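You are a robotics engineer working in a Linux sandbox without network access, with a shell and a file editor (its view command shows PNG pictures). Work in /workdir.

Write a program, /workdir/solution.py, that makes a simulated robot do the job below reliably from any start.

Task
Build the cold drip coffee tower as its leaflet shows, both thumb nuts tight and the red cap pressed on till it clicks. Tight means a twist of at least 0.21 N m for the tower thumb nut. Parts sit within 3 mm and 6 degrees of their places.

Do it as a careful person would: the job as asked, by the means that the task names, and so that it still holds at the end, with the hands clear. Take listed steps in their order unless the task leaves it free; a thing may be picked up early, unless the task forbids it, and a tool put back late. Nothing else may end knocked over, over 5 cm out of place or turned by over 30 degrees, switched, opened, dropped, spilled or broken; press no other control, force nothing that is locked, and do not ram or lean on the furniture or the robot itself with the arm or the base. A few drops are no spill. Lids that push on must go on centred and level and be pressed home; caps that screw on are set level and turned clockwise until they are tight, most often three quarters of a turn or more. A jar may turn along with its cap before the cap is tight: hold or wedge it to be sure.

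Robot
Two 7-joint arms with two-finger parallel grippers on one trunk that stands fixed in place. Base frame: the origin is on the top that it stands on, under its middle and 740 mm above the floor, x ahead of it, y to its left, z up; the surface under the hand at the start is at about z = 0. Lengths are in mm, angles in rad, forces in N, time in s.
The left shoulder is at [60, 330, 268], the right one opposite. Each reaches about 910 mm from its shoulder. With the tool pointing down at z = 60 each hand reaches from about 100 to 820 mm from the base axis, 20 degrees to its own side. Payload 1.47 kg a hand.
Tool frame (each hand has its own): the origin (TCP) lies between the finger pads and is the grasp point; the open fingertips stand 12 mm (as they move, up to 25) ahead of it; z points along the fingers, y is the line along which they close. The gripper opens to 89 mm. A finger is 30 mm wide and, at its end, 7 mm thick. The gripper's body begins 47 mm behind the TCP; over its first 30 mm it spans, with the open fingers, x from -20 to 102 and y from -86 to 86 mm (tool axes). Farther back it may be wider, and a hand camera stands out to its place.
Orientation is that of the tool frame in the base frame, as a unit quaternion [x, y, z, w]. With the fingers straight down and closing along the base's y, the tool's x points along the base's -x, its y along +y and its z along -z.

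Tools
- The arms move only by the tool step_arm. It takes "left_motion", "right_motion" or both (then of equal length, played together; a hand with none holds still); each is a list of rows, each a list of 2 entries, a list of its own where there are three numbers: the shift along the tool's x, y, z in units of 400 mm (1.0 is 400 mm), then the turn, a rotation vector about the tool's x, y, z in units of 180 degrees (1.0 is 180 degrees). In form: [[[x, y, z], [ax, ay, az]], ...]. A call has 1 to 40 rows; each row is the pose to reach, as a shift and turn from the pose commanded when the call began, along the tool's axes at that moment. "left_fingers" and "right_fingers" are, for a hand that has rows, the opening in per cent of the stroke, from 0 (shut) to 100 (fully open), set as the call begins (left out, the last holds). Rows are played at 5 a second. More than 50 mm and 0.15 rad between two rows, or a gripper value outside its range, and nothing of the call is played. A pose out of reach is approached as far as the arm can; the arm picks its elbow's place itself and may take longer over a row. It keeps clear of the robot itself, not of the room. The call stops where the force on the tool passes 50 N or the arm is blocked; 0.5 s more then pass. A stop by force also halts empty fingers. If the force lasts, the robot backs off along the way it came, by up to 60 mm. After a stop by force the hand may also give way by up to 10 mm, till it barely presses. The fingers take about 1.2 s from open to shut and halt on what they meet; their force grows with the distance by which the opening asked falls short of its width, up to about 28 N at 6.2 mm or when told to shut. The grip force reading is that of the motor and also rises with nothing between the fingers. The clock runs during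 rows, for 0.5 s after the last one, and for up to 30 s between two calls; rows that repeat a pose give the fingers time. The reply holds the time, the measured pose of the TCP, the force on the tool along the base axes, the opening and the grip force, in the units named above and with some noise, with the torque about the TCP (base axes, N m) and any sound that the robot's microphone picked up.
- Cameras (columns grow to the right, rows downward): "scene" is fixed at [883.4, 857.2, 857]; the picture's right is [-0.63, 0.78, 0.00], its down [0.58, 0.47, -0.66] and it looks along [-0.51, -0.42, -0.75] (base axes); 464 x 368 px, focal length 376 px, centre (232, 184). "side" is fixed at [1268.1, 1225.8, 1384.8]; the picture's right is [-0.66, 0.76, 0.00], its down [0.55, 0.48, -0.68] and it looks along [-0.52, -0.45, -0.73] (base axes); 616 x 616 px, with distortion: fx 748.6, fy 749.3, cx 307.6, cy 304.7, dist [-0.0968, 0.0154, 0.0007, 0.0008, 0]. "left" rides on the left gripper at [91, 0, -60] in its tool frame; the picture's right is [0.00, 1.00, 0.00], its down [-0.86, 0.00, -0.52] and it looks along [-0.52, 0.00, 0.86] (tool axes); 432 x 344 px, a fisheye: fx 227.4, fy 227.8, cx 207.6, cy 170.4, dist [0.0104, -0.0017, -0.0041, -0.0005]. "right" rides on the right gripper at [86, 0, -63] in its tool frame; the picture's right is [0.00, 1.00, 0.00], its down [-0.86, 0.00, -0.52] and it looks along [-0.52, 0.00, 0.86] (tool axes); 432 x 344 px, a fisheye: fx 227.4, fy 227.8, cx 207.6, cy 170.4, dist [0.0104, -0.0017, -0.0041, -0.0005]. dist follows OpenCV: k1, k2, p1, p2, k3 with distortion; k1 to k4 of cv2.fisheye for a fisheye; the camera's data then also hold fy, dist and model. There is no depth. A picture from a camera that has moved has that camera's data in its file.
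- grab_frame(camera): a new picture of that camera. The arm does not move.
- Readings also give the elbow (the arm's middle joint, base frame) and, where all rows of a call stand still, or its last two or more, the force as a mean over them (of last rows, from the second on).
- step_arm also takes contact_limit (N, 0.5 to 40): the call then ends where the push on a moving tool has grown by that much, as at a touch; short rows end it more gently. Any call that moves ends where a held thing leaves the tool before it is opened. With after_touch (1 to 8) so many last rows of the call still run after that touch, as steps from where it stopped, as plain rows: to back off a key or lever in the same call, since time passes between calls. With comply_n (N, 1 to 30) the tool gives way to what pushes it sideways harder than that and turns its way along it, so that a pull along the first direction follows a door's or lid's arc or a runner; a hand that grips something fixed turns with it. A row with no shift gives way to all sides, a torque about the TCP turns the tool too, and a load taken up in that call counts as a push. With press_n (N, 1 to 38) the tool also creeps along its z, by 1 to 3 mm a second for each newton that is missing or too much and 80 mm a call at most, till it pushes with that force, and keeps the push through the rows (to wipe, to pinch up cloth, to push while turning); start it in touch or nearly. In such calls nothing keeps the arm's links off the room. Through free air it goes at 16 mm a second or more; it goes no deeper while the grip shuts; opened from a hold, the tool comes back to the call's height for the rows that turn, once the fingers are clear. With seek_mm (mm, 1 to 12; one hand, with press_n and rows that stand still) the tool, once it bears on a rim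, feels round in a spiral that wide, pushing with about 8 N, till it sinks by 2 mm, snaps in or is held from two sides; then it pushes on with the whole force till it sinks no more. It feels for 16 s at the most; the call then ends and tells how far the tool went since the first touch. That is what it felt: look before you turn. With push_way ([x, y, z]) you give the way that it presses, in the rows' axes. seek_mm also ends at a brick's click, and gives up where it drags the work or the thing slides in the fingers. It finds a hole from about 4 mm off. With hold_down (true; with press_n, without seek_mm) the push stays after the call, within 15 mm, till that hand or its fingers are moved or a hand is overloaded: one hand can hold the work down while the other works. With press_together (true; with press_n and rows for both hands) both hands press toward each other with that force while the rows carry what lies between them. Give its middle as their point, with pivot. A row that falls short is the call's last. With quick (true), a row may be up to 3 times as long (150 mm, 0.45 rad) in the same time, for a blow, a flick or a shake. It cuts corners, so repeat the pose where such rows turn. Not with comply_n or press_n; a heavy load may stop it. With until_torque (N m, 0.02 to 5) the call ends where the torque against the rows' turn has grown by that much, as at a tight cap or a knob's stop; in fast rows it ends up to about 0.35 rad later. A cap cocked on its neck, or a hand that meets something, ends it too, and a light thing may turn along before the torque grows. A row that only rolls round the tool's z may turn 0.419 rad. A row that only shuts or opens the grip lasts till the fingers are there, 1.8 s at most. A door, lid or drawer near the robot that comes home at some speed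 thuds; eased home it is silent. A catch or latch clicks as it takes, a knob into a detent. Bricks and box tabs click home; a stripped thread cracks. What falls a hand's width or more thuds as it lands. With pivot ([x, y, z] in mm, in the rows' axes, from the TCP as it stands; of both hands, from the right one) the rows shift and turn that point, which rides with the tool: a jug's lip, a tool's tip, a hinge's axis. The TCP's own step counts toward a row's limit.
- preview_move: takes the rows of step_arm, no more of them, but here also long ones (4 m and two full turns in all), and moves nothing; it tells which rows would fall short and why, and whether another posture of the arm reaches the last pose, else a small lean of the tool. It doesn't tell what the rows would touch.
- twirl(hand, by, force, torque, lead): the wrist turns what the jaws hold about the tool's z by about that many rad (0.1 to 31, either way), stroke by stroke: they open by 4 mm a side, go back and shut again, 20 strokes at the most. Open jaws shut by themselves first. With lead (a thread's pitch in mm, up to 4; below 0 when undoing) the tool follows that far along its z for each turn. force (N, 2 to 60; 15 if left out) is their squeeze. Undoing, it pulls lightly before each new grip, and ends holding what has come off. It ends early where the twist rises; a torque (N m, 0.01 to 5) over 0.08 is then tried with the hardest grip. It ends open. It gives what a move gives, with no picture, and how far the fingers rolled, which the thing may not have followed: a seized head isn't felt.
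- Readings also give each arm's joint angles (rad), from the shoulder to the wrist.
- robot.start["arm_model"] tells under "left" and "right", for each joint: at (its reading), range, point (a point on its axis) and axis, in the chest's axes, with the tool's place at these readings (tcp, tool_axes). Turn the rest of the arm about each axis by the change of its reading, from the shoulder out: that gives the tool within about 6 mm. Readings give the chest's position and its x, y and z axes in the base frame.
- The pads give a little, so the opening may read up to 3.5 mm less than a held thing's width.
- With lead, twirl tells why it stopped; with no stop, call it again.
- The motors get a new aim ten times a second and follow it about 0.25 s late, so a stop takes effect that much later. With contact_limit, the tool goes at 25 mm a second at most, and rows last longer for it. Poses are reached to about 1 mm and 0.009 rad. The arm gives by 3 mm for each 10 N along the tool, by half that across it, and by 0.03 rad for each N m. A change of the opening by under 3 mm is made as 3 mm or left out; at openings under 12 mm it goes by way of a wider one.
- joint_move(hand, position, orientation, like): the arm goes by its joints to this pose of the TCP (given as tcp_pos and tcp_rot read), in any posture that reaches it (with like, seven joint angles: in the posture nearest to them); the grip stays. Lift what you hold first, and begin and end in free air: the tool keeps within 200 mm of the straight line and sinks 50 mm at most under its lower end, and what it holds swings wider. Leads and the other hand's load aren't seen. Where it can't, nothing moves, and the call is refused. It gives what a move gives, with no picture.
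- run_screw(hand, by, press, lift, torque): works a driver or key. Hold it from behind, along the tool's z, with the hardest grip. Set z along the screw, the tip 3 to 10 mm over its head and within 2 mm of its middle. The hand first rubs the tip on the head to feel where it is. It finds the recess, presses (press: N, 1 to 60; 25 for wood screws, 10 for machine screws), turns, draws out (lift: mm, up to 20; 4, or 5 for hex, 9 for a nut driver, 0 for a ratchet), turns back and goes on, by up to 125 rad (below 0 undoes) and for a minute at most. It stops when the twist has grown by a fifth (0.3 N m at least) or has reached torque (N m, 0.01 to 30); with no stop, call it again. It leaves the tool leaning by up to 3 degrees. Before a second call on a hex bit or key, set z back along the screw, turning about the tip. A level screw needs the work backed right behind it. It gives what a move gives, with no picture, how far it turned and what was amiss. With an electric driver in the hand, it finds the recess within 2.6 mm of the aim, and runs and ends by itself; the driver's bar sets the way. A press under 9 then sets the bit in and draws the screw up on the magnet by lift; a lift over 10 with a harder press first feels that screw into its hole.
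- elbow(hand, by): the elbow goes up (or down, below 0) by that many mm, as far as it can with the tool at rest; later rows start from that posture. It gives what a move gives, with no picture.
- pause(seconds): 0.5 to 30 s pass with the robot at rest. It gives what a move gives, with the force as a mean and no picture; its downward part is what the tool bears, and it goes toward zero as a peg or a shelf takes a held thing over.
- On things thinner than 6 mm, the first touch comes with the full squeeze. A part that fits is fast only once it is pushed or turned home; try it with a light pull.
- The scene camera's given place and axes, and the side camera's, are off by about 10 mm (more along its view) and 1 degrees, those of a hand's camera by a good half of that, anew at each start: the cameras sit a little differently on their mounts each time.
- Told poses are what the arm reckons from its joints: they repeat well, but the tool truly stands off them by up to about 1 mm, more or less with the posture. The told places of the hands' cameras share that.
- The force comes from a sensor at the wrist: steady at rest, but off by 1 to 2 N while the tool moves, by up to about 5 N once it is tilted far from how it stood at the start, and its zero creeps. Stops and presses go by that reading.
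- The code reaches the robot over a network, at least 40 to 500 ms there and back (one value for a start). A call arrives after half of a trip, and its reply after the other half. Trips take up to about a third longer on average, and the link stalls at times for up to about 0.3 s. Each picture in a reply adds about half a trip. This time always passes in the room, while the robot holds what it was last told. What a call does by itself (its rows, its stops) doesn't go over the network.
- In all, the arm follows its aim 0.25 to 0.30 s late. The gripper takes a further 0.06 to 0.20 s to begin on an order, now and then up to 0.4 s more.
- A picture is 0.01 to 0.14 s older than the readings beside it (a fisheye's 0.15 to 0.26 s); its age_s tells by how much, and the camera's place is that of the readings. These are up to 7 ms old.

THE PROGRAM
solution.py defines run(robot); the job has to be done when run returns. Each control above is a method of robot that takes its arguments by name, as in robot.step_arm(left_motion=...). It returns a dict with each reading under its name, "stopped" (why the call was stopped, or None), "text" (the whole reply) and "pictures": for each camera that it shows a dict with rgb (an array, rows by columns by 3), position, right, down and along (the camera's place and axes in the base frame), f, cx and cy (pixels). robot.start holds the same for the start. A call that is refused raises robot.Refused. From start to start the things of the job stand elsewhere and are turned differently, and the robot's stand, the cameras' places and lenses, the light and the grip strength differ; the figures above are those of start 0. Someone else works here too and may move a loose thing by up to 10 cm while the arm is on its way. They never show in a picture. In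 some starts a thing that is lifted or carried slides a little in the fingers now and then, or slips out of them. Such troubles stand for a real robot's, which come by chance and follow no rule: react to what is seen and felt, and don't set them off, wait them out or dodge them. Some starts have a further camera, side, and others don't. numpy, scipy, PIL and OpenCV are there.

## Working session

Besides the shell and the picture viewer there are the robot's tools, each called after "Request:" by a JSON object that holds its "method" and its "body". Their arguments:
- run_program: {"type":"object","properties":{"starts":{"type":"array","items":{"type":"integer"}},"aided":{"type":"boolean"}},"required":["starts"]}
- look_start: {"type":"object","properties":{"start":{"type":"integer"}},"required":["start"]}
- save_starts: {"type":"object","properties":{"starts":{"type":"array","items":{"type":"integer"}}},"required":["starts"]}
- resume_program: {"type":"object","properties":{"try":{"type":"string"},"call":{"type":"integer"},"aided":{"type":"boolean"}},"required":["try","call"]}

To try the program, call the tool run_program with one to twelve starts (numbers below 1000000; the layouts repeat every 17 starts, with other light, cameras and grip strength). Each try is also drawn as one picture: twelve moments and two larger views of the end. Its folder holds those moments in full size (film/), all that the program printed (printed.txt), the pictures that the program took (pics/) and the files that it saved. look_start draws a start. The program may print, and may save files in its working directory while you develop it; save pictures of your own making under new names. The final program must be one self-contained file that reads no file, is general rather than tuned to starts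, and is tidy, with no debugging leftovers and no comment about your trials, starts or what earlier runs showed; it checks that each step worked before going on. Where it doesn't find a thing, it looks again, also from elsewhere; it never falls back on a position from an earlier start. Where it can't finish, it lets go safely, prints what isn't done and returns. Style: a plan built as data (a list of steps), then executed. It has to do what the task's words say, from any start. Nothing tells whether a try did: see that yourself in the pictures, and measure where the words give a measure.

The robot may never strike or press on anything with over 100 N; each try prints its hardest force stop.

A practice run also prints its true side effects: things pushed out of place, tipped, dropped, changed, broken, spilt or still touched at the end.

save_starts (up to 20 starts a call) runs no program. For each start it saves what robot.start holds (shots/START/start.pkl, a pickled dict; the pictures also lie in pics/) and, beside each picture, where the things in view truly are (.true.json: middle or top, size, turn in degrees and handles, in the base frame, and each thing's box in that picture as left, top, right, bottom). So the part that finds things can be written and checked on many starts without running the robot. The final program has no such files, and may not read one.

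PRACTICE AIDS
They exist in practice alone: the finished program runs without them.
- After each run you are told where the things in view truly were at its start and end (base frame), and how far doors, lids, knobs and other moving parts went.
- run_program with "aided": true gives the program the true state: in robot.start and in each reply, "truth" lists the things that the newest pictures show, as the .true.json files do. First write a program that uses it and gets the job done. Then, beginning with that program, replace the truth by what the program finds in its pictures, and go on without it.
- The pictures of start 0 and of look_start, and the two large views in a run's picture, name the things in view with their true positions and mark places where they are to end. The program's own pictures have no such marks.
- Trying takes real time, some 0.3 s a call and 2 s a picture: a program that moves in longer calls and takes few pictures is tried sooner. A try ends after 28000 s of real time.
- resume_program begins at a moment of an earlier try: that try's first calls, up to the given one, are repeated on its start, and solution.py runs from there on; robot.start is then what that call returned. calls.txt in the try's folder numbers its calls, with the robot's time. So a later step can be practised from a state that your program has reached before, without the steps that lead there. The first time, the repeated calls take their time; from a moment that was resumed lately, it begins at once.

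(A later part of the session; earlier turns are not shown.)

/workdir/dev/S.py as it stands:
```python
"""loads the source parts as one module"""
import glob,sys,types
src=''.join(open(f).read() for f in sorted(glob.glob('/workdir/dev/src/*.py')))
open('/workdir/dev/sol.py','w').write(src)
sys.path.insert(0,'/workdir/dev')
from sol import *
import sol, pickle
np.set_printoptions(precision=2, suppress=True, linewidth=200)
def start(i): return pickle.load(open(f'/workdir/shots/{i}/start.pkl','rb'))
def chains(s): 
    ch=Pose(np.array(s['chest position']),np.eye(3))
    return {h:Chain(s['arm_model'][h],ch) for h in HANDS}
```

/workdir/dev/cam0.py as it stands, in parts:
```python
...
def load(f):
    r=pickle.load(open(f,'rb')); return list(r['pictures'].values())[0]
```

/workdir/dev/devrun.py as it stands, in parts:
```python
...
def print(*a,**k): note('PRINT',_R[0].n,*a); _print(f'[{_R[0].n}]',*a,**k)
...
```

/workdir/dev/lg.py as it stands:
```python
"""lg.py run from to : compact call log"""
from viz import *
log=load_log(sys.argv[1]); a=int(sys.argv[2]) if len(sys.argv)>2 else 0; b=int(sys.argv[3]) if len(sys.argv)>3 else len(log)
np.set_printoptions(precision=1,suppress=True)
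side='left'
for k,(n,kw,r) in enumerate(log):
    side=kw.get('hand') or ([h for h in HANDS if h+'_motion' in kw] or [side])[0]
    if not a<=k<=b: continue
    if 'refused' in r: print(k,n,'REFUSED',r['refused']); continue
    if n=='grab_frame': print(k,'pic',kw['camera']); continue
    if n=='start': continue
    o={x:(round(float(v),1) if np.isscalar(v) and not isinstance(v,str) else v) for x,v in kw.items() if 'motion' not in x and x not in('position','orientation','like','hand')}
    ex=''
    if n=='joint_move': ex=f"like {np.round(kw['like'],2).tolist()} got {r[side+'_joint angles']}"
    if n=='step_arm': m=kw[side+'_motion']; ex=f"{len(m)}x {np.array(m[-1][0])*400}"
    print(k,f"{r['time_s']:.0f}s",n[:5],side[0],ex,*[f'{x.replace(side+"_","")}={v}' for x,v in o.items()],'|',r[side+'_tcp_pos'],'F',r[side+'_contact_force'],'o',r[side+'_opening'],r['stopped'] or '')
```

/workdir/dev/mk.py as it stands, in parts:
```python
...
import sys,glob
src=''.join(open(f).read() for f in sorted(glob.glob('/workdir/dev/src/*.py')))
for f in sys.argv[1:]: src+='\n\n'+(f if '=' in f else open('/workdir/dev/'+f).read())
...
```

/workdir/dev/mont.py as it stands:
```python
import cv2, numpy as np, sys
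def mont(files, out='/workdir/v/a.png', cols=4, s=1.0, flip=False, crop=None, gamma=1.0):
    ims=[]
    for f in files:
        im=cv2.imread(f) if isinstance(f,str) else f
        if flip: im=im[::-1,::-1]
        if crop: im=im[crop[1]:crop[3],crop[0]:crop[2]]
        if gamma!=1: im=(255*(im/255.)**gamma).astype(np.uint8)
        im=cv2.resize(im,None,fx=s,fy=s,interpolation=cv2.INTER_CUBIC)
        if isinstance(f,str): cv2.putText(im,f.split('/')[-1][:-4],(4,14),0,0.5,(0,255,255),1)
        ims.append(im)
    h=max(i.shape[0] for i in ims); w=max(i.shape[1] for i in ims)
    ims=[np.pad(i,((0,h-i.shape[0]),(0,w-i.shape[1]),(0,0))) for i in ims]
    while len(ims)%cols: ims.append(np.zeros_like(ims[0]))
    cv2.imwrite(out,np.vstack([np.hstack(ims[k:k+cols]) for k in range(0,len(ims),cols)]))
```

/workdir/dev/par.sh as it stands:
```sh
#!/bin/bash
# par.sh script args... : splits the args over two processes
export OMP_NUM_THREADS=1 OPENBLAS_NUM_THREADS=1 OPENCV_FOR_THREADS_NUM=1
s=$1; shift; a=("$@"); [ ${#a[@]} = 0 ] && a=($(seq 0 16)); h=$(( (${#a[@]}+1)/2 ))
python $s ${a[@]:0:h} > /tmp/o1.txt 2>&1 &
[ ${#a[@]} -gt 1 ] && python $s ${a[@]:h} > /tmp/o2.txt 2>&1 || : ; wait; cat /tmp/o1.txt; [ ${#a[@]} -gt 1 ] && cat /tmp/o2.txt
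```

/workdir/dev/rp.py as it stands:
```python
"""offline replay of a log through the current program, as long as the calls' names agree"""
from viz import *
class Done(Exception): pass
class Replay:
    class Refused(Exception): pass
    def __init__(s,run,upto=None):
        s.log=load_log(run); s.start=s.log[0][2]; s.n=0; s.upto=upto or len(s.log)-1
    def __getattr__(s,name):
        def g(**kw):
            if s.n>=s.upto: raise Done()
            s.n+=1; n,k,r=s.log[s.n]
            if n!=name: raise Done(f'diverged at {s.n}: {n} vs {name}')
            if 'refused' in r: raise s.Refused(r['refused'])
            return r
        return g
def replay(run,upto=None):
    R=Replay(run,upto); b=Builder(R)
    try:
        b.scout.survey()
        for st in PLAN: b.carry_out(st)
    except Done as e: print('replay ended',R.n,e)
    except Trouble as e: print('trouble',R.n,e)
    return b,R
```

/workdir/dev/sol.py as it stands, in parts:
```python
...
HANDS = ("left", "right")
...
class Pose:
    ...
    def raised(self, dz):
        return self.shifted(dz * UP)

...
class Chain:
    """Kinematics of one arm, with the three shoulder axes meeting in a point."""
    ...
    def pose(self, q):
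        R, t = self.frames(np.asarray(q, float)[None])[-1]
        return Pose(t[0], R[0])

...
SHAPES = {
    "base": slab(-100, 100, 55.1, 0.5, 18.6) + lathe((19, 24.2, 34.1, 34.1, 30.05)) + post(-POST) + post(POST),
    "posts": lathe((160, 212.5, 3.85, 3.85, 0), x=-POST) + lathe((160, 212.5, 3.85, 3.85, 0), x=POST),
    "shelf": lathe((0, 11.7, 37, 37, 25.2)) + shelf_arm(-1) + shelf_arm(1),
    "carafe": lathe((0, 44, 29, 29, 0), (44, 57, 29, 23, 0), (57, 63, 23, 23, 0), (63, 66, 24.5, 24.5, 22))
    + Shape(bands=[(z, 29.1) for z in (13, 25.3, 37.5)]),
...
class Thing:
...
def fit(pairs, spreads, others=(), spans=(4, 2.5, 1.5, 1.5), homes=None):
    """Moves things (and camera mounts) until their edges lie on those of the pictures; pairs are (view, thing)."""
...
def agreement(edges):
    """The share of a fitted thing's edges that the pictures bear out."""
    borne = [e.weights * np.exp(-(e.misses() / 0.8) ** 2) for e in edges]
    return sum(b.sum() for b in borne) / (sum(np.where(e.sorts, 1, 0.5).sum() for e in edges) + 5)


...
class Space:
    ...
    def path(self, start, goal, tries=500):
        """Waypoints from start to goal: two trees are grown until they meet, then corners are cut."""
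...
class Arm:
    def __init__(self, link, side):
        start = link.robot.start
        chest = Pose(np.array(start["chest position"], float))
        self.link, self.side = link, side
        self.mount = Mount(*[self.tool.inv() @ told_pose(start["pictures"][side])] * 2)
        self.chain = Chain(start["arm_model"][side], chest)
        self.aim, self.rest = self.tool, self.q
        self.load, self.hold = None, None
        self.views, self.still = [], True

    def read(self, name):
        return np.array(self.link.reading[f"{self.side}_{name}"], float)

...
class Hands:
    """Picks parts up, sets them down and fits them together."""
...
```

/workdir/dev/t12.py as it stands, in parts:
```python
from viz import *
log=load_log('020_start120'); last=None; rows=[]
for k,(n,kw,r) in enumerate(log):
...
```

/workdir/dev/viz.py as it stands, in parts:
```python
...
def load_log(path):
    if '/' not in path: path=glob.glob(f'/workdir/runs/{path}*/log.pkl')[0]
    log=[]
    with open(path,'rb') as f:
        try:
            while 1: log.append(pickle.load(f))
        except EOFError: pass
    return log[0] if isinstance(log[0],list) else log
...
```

```bash
cd /workdir/dev && cat > t15.py <<'E'
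from rp import *
import copy
run=sys.argv[1]; cases=[]
old=Hands.sight_load
def sl(self,arm,view):
    R=self.bench.link.robot; part=arm.load
    cases.append(dict(run=run,k=R.n,view=copy.deepcopy(view),hold=arm.hold,kind=part.kind,others=[Thing(t.kind,t.pose) for t in self.bench.things if t is not part],truth=R.log[R.n][2]['truth']))
    return old(self,arm,view)
Hands.sight_load=sl
replay(run,{'020_start119':335,'020_start120':262}[run])
pickle.dump(cases,open(f'/tmp/held_{run}.pkl','wb')); print(len(cases))
E
./par.sh t15.py 020_start119 020_start120
cat > t16.py <<'E'
from viz import *
for f in sorted(glob.glob('/tmp/held_*.pkl')):
  for c in pickle.load(open(f,'rb')):
    v=c['view']; p0=v.pose@c['hold']; H=max(t[2] for t in SHAPES[c['kind']].tubes)
    tr=[t for t in c['truth'] if t['name'].split()[-1] in (c['kind'],)]
    tr=min(tr,key=lambda t:np.linalg.norm(np.subtract(t['centre'],p0.p))) if tr else None
    out=[]
    for slid in (0,2.5,5,7.5,10):
        t=Thing(c['kind'],p0.raised(-slid))
        e=fit([(v,t)],{t:np.array([.8,.8,1.5 if slid else .4,.02,.02,.03*(t.kind=='shelf')])},c['others'])
        d=v.pose.R.T@(t([0,0,H/2]) if 0 else t.pose([0,0,H/2])-p0([0,0,H/2]))
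        out.append(f'{agreement(e):.2f} [{d[0]:.1f} {d[1]:.1f} {d[2]:.1f} t{np.degrees(t.pose.tilt):.0f}]')
    print(c['k'],c['kind'],'true',(v.pose.R.T@(tr['centre']-p0([0,0,H/2]))).round(1) if tr else None,'|',' '.join(out))
E
python t16.py
```

```text
set the carafe: the carafe does not go in
replay ended 335 
19
Traceback (most recent call last):
  File "/workdir/dev/t15.py", line 1, in <module>
    from rp import *
  File "/workdir/dev/rp.py", line 2, in <module>
    from viz import *
  File "/workdir/dev/viz.py", line 1, in <module>
    from S import *
  File "/workdir/dev/S.py", line 8, in <module>
    np.set_printoptions(precision=2, suppress=True, linewidth=200)
    ^^
NameError: name 'np' is not defined
52 carafe true [0.4 0.5 4.8] | 0.25 [1.4 -0.1 0.2 t1] 0.52 [0.1 0.1 4.1 t0] 0.52 [0.1 0.1 4.2 t1] 0.39 [-1.5 -0.1 7.0 t1] 0.18 [-0.1 0.3 10.7 t1]
54 carafe true [-1.7  0.5  5.2] | 0.37 [0.5 0.1 0.1 t1] 0.39 [-0.4 -0.1 3.5 t2] 0.55 [-1.7 0.1 4.3 t1] 0.17 [0.8 0.2 7.5 t1] 0.21 [0.1 -0.1 10.9 t1]
112 carafe true [-4.5 -0.   7.4] | 0.35 [-0.5 0.1 0.3 t3] 0.39 [-2.8 -0.0 4.2 t2] 0.21 [-1.0 0.1 5.4 t1] 0.19 [1.5 -0.1 7.0 t0] 0.17 [-0.4 -0.1 10.8 t1]
134 carafe true [-0.   0.6  0.9] | 0.53 [0.0 0.1 -0.1 t1] 0.41 [-0.8 -0.0 1.4 t0] 0.19 [0.2 0.1 5.6 t0] 0.17 [0.5 0.2 7.1 t0] 0.27 [0.9 0.1 10.5 t1]
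136 carafe true [-0.  -0.5  0.5] | 0.53 [-0.1 -0.0 0.0 t0] 0.52 [-0.1 -0.0 0.1 t0] 0.23 [-0.2 0.3 5.7 t1] 0.19 [0.7 0.1 7.6 t2] 0.31 [1.2 0.1 9.4 t1]
166 shelf true [-0.6 -0.2  0.2] | 0.58 [-0.1 -0.2 -0.1 t1] 0.58 [-0.1 -0.2 -0.1 t1] 0.15 [-0.1 0.1 4.6 t0] 0.22 [-0.0 0.0 10.4 t0] 0.22 [-0.1 -0.1 10.5 t0]
168 shelf true [-0.5  0.7 -0.2] | 0.57 [-0.0 -0.0 -0.0 t1] 0.57 [-0.0 -0.0 0.0 t1] 0.13 [-0.1 -0.2 5.1 t0] 0.21 [-0.1 -0.2 8.8 t3] 0.21 [-0.1 -0.4 11.2 t1]
192 cup true [1.1 0.3 0.3] | 0.57 [0.1 -0.0 -0.1 t0] 0.42 [-1.1 -0.2 2.3 t1] 0.34 [-1.0 -0.2 2.6 t1] 0.18 [-0.7 -0.1 7.1 t0] 0.15 [-0.5 -0.1 10.5 t0]
194 cup true [0.3 0.7 0. ] | 0.58 [0.0 0.0 -0.0 t0] 0.41 [-1.2 -0.1 2.4 t1] 0.33 [-0.9 -0.1 2.8 t1] 0.23 [-0.7 0.0 7.7 t1] 0.17 [-0.5 -0.0 10.6 t1]
218 sieve true [ 0.3  0.2 -0.1] | 0.43 [-0.3 -0.1 0.1 t1] 0.45 [-0.8 -0.1 1.1 t0] 0.42 [-0.9 -0.1 2.1 t0] 0.27 [0.1 0.3 7.7 t1] 0.32 [1.8 0.1 11.4 t0]
220 sieve true [ 0.8  0.1 -0.2] | 0.44 [0.1 -0.0 0.1 t0] 0.41 [0.8 0.2 3.0 t0] 0.39 [0.3 0.2 4.4 t0] 0.34 [0.6 0.3 7.7 t0] 0.33 [-0.0 0.4 9.9 t1]
245 spreader true [ 0.4 -0.5  0.2] | 0.48 [0.1 -0.1 -0.1 t0] 0.48 [0.1 -0.1 -0.0 t0] 0.27 [1.2 -0.1 6.9 t2] 0.27 [0.8 -0.1 8.6 t1] 0.27 [0.4 -0.1 9.4 t1]
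247 spreader true [ 0.7  0.3 -0.2] | 0.44 [0.1 -0.0 -0.1 t0] 0.44 [-0.0 -0.0 0.0 t0] 0.10 [0.4 0.0 4.8 t1] 0.24 [0.7 0.0 8.5 t1] 0.25 [0.3 -0.0 10.0 t0]
268 sleeve true [ 0.9 -0.3 -0.6] | 0.65 [0.2 -0.0 0.1 t0] 0.65 [-0.3 -0.0 0.8 t0] 0.52 [-0.8 -0.0 4.3 t0] 0.46 [-0.9 -0.0 6.9 t0] 0.41 [-1.1 -0.0 9.2 t1]
270 sleeve true [ 1.1  0.3 -0.3] | 0.65 [0.0 0.0 0.0 t0] 0.65 [-0.4 -0.0 0.6 t0] 0.47 [-0.6 0.0 5.4 t1] 0.45 [-0.9 0.0 6.8 t0] 0.36 [-0.9 0.0 9.4 t1]
298 sleeve true [ 0.5  0.4 -0.4] | 0.64 [-0.0 0.1 0.0 t1] 0.64 [-0.4 0.1 0.4 t0] 0.40 [-0.3 0.1 5.8 t0] 0.38 [-0.7 0.1 6.7 t0] 0.30 [-0.6 0.1 9.8 t0]
300 sleeve true [ 0.8  0.4 -0.5] | 0.66 [-0.0 -0.0 -0.0 t1] 0.66 [-0.3 -0.0 0.3 t0] 0.42 [-0.3 -0.0 5.6 t1] 0.41 [-0.7 -0.0 6.5 t1] 0.32 [-0.3 -0.1 10.1 t0]
327 shelf true [ 0.2  0.2 -0. ] | 0.54 [0.1 -0.2 -0.1 t1] 0.55 [0.1 -0.2 -0.1 t1] 0.14 [0.1 -0.5 4.6 t1] 0.21 [0.1 0.1 10.2 t0] 0.21 [0.1 0.0 10.4 t1]
329 shelf true [-0.3 -0.2  0.2] | 0.54 [0.0 0.0 -0.1 t1] 0.54 [0.0 0.0 -0.0 t1] 0.14 [-0.1 -0.4 3.9 t1] 0.22 [-0.1 0.2 10.4 t0] 0.22 [-0.1 0.1 10.6 t0]
```

```bash
cd /workdir/dev && cat > S.py <<'E'
"""loads the source parts as one module"""
import glob,sys,types,os
src=''.join(open(f).read() for f in sorted(glob.glob('/workdir/dev/src/*.py')))
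if open('/workdir/dev/sol.py').read()!=src:
    tmp=f'/workdir/dev/sol.{os.getpid()}'; open(tmp,'w').write(src); os.replace(tmp,'/workdir/dev/sol.py')
sys.path.insert(0,'/workdir/dev')
from sol import *
import sol, pickle
np.set_printoptions(precision=2, suppress=True, linewidth=200)
def start(i): return pickle.load(open(f'/workdir/shots/{i}/start.pkl','rb'))
def chains(s): 
    ch=Pose(np.array(s['chest position']),np.eye(3))
    return {h:Chain(s['arm_model'][h],ch) for h in HANDS}
E
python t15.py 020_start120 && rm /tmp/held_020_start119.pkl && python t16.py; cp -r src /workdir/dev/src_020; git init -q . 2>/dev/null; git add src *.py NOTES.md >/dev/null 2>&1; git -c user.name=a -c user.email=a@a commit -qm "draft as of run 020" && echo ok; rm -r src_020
```

```text
set the carafe: the carafe does not go in
set the carafe: the carafe does not go in
replay ended 262 
10
54 carafe true [-1.   0.2  0.1] | 0.41 [0.3 0.4 -0.4 t1] 0.42 [0.5 0.4 -0.5 t1] 0.28 [-2.5 0.1 3.6 t0] 0.27 [-4.2 0.1 6.2 t0] 0.26 [-5.1 0.1 7.9 t1]
56 carafe true [-1.4  0.5  0.2] | 0.42 [-0.0 0.1 -0.1 t1] 0.42 [-0.1 0.1 -0.1 t1] 0.29 [-2.4 0.2 3.8 t1] 0.27 [-3.5 0.1 5.8 t1] 0.29 [-4.9 0.1 8.1 t2]
112 carafe true [-0.6 -1.1  0.7] | 0.51 [-0.4 -0.2 -0.1 t2] 0.51 [-0.5 -0.2 -0.1 t2] 0.34 [-2.7 -0.2 3.9 t1] 0.31 [-4.0 -0.2 5.8 t0] 0.30 [-4.9 -0.1 7.3 t0]
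134 carafe true [ 1.9 -0.6  6.1] | 0.13 [-0.7 0.1 -0.1 t2] 0.43 [1.3 -0.1 4.6 t0] 0.50 [0.6 -0.0 5.9 t1] 0.49 [0.6 -0.0 5.9 t1] 0.32 [-1.6 0.1 9.5 t2]
136 carafe true [ 2.6 -0.3  5.6] | 0.15 [-0.5 -0.4 -0.2 t1] 0.13 [0.6 -0.1 1.5 t1] 0.49 [1.7 -0.2 5.6 t2] 0.48 [1.7 -0.2 5.6 t2] 0.27 [-1.1 0.1 10.2 t2]
195 carafe true [1.  1.  8.3] | 0.26 [-1.3 0.1 -0.1 t2] 0.16 [-1.0 -0.1 2.1 t1] 0.53 [1.1 0.3 7.9 t1] 0.54 [1.0 0.3 8.0 t1] 0.54 [1.0 0.3 8.0 t1]
218 carafe true [ 1.   0.3 -0.3] | 0.49 [-0.0 0.1 -0.0 t0] 0.49 [-0.1 0.1 0.0 t0] 0.14 [0.3 -0.3 4.9 t0] 0.14 [0.2 -0.3 7.3 t0] 0.23 [1.0 -0.0 10.3 t1]
220 carafe true [ 0.8  0.6 -0.7] | 0.48 [-0.1 0.0 0.0 t0] 0.49 [-0.1 -0.0 0.1 t0] 0.19 [-0.2 -0.2 6.1 t1] 0.16 [0.2 -0.3 7.4 t1] 0.25 [1.1 0.1 10.1 t1]
250 shelf true [-0.  -0.6  4.2] | 0.27 [0.9 0.7 1.2 t3] 0.52 [0.0 -0.3 5.1 t2] 0.53 [0.0 -0.3 5.2 t2] 0.53 [0.0 -0.3 5.3 t2] 0.35 [-0.1 -0.2 5.4 t2]
252 shelf true [-1.3 -0.5  2.6] | 0.41 [-0.5 -0.4 1.6 t2] 0.52 [-0.8 -0.8 2.9 t2] 0.51 [-0.8 -0.8 3.0 t2] 0.11 [-0.3 0.4 9.3 t0] 0.17 [-0.5 -0.2 12.8 t1]bash: git: command not found
```

```bash
cd /workdir/dev && mkdir -p old && cp -r src old/src_020; python lg.py 020_start120 36 82 | grep -v pic | sed 's/stopped in row.*/STOP/' | cut -c1-170 | grep -v "1x \[ 0.   0.  -1.5\]"; python - <<'E'
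import sys; sys.path.insert(0,'/workdir/dev')
from viz import *
log=load_log('020_start120')
for k in (54,56): print([(t['name'],t['centre'],t['foot_top_z'],t['tilt']) for t in log[k][2]['truth'] if 'base' in t['name'] or 'carafe' in t['name']])
E
```

```text
36 89s joint l like [-0.44, -0.42, -0.21, 2.32, -0.11, 1.77, -1.49] got [-0.436, -0.421, -0.204, 2.321, -0.11, 1.772, -1.484] | [221.1, 480.5, 265.5] F [-0.2, 0.2, 0.0] o
37 90s joint l like [-0.14, -0.52, -0.32, 2.69, -0.17, 1.77, -2.22] got [-0.152, -0.513, -0.309, 2.693, -0.166, 1.761, -2.231] | [142.6, 400.0, 185.7] F [-0.3, -0.4, 0.0]
38 92s joint l like [-0.04, -0.54, -0.42, 2.68, -0.01, 1.42, -2.71] got [-0.007, -0.548, -0.447, 2.681, -0.024, 1.424, -2.691] | [241.4, 386.3, 165.1] F [-0.5, -0.2, -0.2
39 94s step_ l 3x [0. 0. 0.] fingers=85.6 | [241.2, 386.4, 165.0] F [-0.5, -0.3, -0.2] o 76.0 
41 96s step_ l 6x [-31.8  -0.5  56.8] | [241.9, 386.7, 99.4] F [-0.3, -0.3, -0.2] o 76.0 
43 100s step_ l 11x [-25.9   0.2  48.3] contact_limit=8.0 | [241.7, 386.3, 44.6] F [-0.3, -0.2, -0.2] o 76.0 
44 103s step_ l 8x [0. 0. 0.] fingers=0.0 | [241.7, 386.3, 44.5] F [-0.3, 0.1, 0.2] o 56.7 
46 105s step_ l 6x [ 33.6   0.  -61.4] | [241.1, 386.1, 114.9] F [-0.3, -0.4, -1.1] o 56.7 
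47 106s step_ l 2x [ 24.    0.  -43.9] | [241.6, 386.1, 165.1] F [-0.1, -0.4, -1.3] o 56.7 
48 108s joint l like [0.29, -0.53, -0.6, 2.47, -0.06, 1.6, -2.6] got [0.288, -0.529, -0.604, 2.475, -0.056, 1.6, -2.602] | [268.2, 382.5, 218.4] F [-0.3, -0.8, -1.4] o 56
49 110s joint l like [0.59, -0.52, -0.77, 2.27, -0.1, 1.77, -2.51] got [0.581, -0.51, -0.764, 2.271, -0.091, 1.773, -2.508] | [288.5, 380.8, 267.2] F [-0.4, -0.5, -1.0] o
50 111s joint l like [0.87, -0.64, -0.93, 2.18, -0.2, 1.69, -2.59] got [0.869, -0.639, -0.932, 2.178, -0.199, 1.688, -2.597] | [341.8, 383.9, 285.4] F [-0.5, -0.2, -1.1] 
51 112s joint l like [1.15, -0.77, -1.09, 2.08, -0.3, 1.61, -2.68] got [1.15, -0.759, -1.096, 2.08, -0.297, 1.607, -2.683] | [398.2, 376.8, 293.1] F [-0.1, -0.6, -1.0] o 
52 114s joint l like [1.42, -0.5, -1.22, 2.18, -0.28, 1.65, -2.68] got [1.417, -0.483, -1.218, 2.176, -0.267, 1.642, -2.695] | [360.0, 310.0, 222.6] F [-0.8, -0.7, -0.8] 
53 116s step_ l 9x [-66.8  -0.3 122.8] | [359.6, 310.4, 83.5] F [-0.3, -0.1, -1.0] o 56.7 
55 119s step_ l 7x [-5.7 -0.5 11.2] | [359.5, 309.7, 71.2] F [-0.4, -0.2, -0.6] o 56.7 
57 120s step_ l 1x [-1.2 -0.2  1.8] | [360.3, 309.5, 68.7] F [-0.2, -0.3, -0.9] o 56.7 
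58 122s step_ l 6x [-3.9  0.1  7. ] contact_limit=4.0 | [360.2, 309.8, 65.1] F [-0.3, 0.0, 0.1] o 56.7 STOP
59 123s step_ l 1x [ 0.7 -0.  -1.3] | [360.0, 309.6, 66.2] F [-0.4, -0.2, -0.9] o 56.7 
60 124s step_ l 2x [-1.  -0.  -0.6] contact_limit=4.0 | [361.3, 310.0, 66.0] F [-0.2, 0.0, -0.7] o 56.7 
61 126s step_ l 4x [-2.8  0.1  5.1] contact_limit=4.0 | [361.3, 310.0, 65.1] F [-0.5, 0.3, 0.6] o 56.7 STOP
62 127s step_ l 1x [ 0.7 -0.  -1.3] | [361.2, 309.9, 66.1] F [-0.4, -0.5, -1.0] o 56.7 
63 128s step_ l 3x [2.1 0.1 1.2] contact_limit=4.0 | [360.0, 310.0, 66.2] F [-0.4, -0.2, -1.1] o 56.7 
64 130s step_ l 4x [-2.8  0.1  5.1] contact_limit=4.0 | [359.0, 309.9, 64.6] F [0.0, -0.3, 0.7] o 56.7 STOP
65 131s step_ l 1x [ 0.7 -0.  -1.3] | [359.0, 309.7, 66.7] F [-0.1, -0.4, -1.0] o 56.7 
66 132s step_ l 2x [-0.6  1.  -0.3] contact_limit=4.0 | [359.3, 310.7, 66.2] F [-0.5, -0.3, -1.0] o 56.7 
67 133s step_ l 4x [-2.6  0.1  4.6] contact_limit=4.0 | [359.3, 310.7, 64.7] F [0.2, -0.2, 0.3] o 56.7 STOP
68 134s step_ l 1x [ 0.7 -0.  -1.3] | [359.3, 310.8, 66.2] F [0.0, -0.4, -0.8] o 56.7 
69 136s step_ l 3x [-1.  -2.1 -0.5] contact_limit=4.0 | [360.7, 309.1, 66.5] F [-1.5, 2.1, 0.8] o 56.7 
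70 137s step_ l 4x [-2.6  0.1  4.7] contact_limit=4.0 | [360.5, 309.3, 64.6] F [-0.9, 0.7, 0.2] o 56.7 STOP
71 138s step_ l 1x [ 0.7 -0.  -1.3] | [360.8, 309.3, 65.7] F [-0.9, 0.5, -1.1] o 56.7 
72 139s step_ l 2x [1.  0.  0.6] contact_limit=4.0 | [360.2, 308.8, 66.5] F [-0.4, 1.7, -1.0] o 56.7 
73 141s step_ l 4x [-2.6  0.1  4.6] contact_limit=4.0 | [360.0, 308.9, 64.7] F [-0.3, 0.3, 0.4] o 56.7 STOP
74 142s step_ l 1x [ 0.7 -0.  -1.3] | [359.6, 309.1, 65.2] F [0.7, 1.6, -1.5] o 56.7 
75 143s step_ l 3x [-1.1  2.  -0.6] contact_limit=4.0 | [360.8, 310.7, 65.6] F [-0.3, -0.4, -0.9] o 56.7 
76 145s step_ l 4x [-2.6  0.1  4.7] contact_limit=4.0 | [360.7, 310.7, 64.9] F [-0.3, -0.3, 0.3] o 56.7 STOP
77 146s step_ l 1x [ 0.7 -0.  -1.3] | [360.4, 310.4, 65.5] F [-0.5, -0.6, -0.9] o 56.7 
78 147s step_ l 2x [-1.5 -1.1 -0.8] contact_limit=4.0 | [361.3, 310.0, 66.5] F [-2.2, 1.2, 0.0] o 56.7 
79 148s step_ l 4x [-2.7  0.1  4.9] contact_limit=4.0 | [361.3, 309.9, 64.5] F [-2.8, 1.2, 1.0] o 56.7 STOP
80 149s step_ l 1x [ 0.7 -0.  -1.3] | [361.4, 310.0, 64.8] F [-3.4, 2.0, -1.3] o 56.7 
81 150s step_ l 2x [0.3 1.4 0.2] contact_limit=4.0 | [361.5, 310.4, 65.3] F [-2.3, -0.9, -1.6] o 56.7 
82 152s step_ l 4x [-2.5  0.1  4.5] contact_limit=4.0 | [361.5, 310.5, 64.6] F [-1.4, -0.3, -0.7] o 56.7 STOP
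[('drip tower base', [350.0, 310.0, 106.0], [0.0, 212.0], 0), ('amber carafe', [350.0, 310.0, 72.0], [39.0, 105.0], 0)]
[('drip tower base', [350.0, 310.0, 106.0], [0.0, 212.0], 0), ('amber carafe', [350.0, 310.0, 60.0], [26.0, 93.0], 1)]
```

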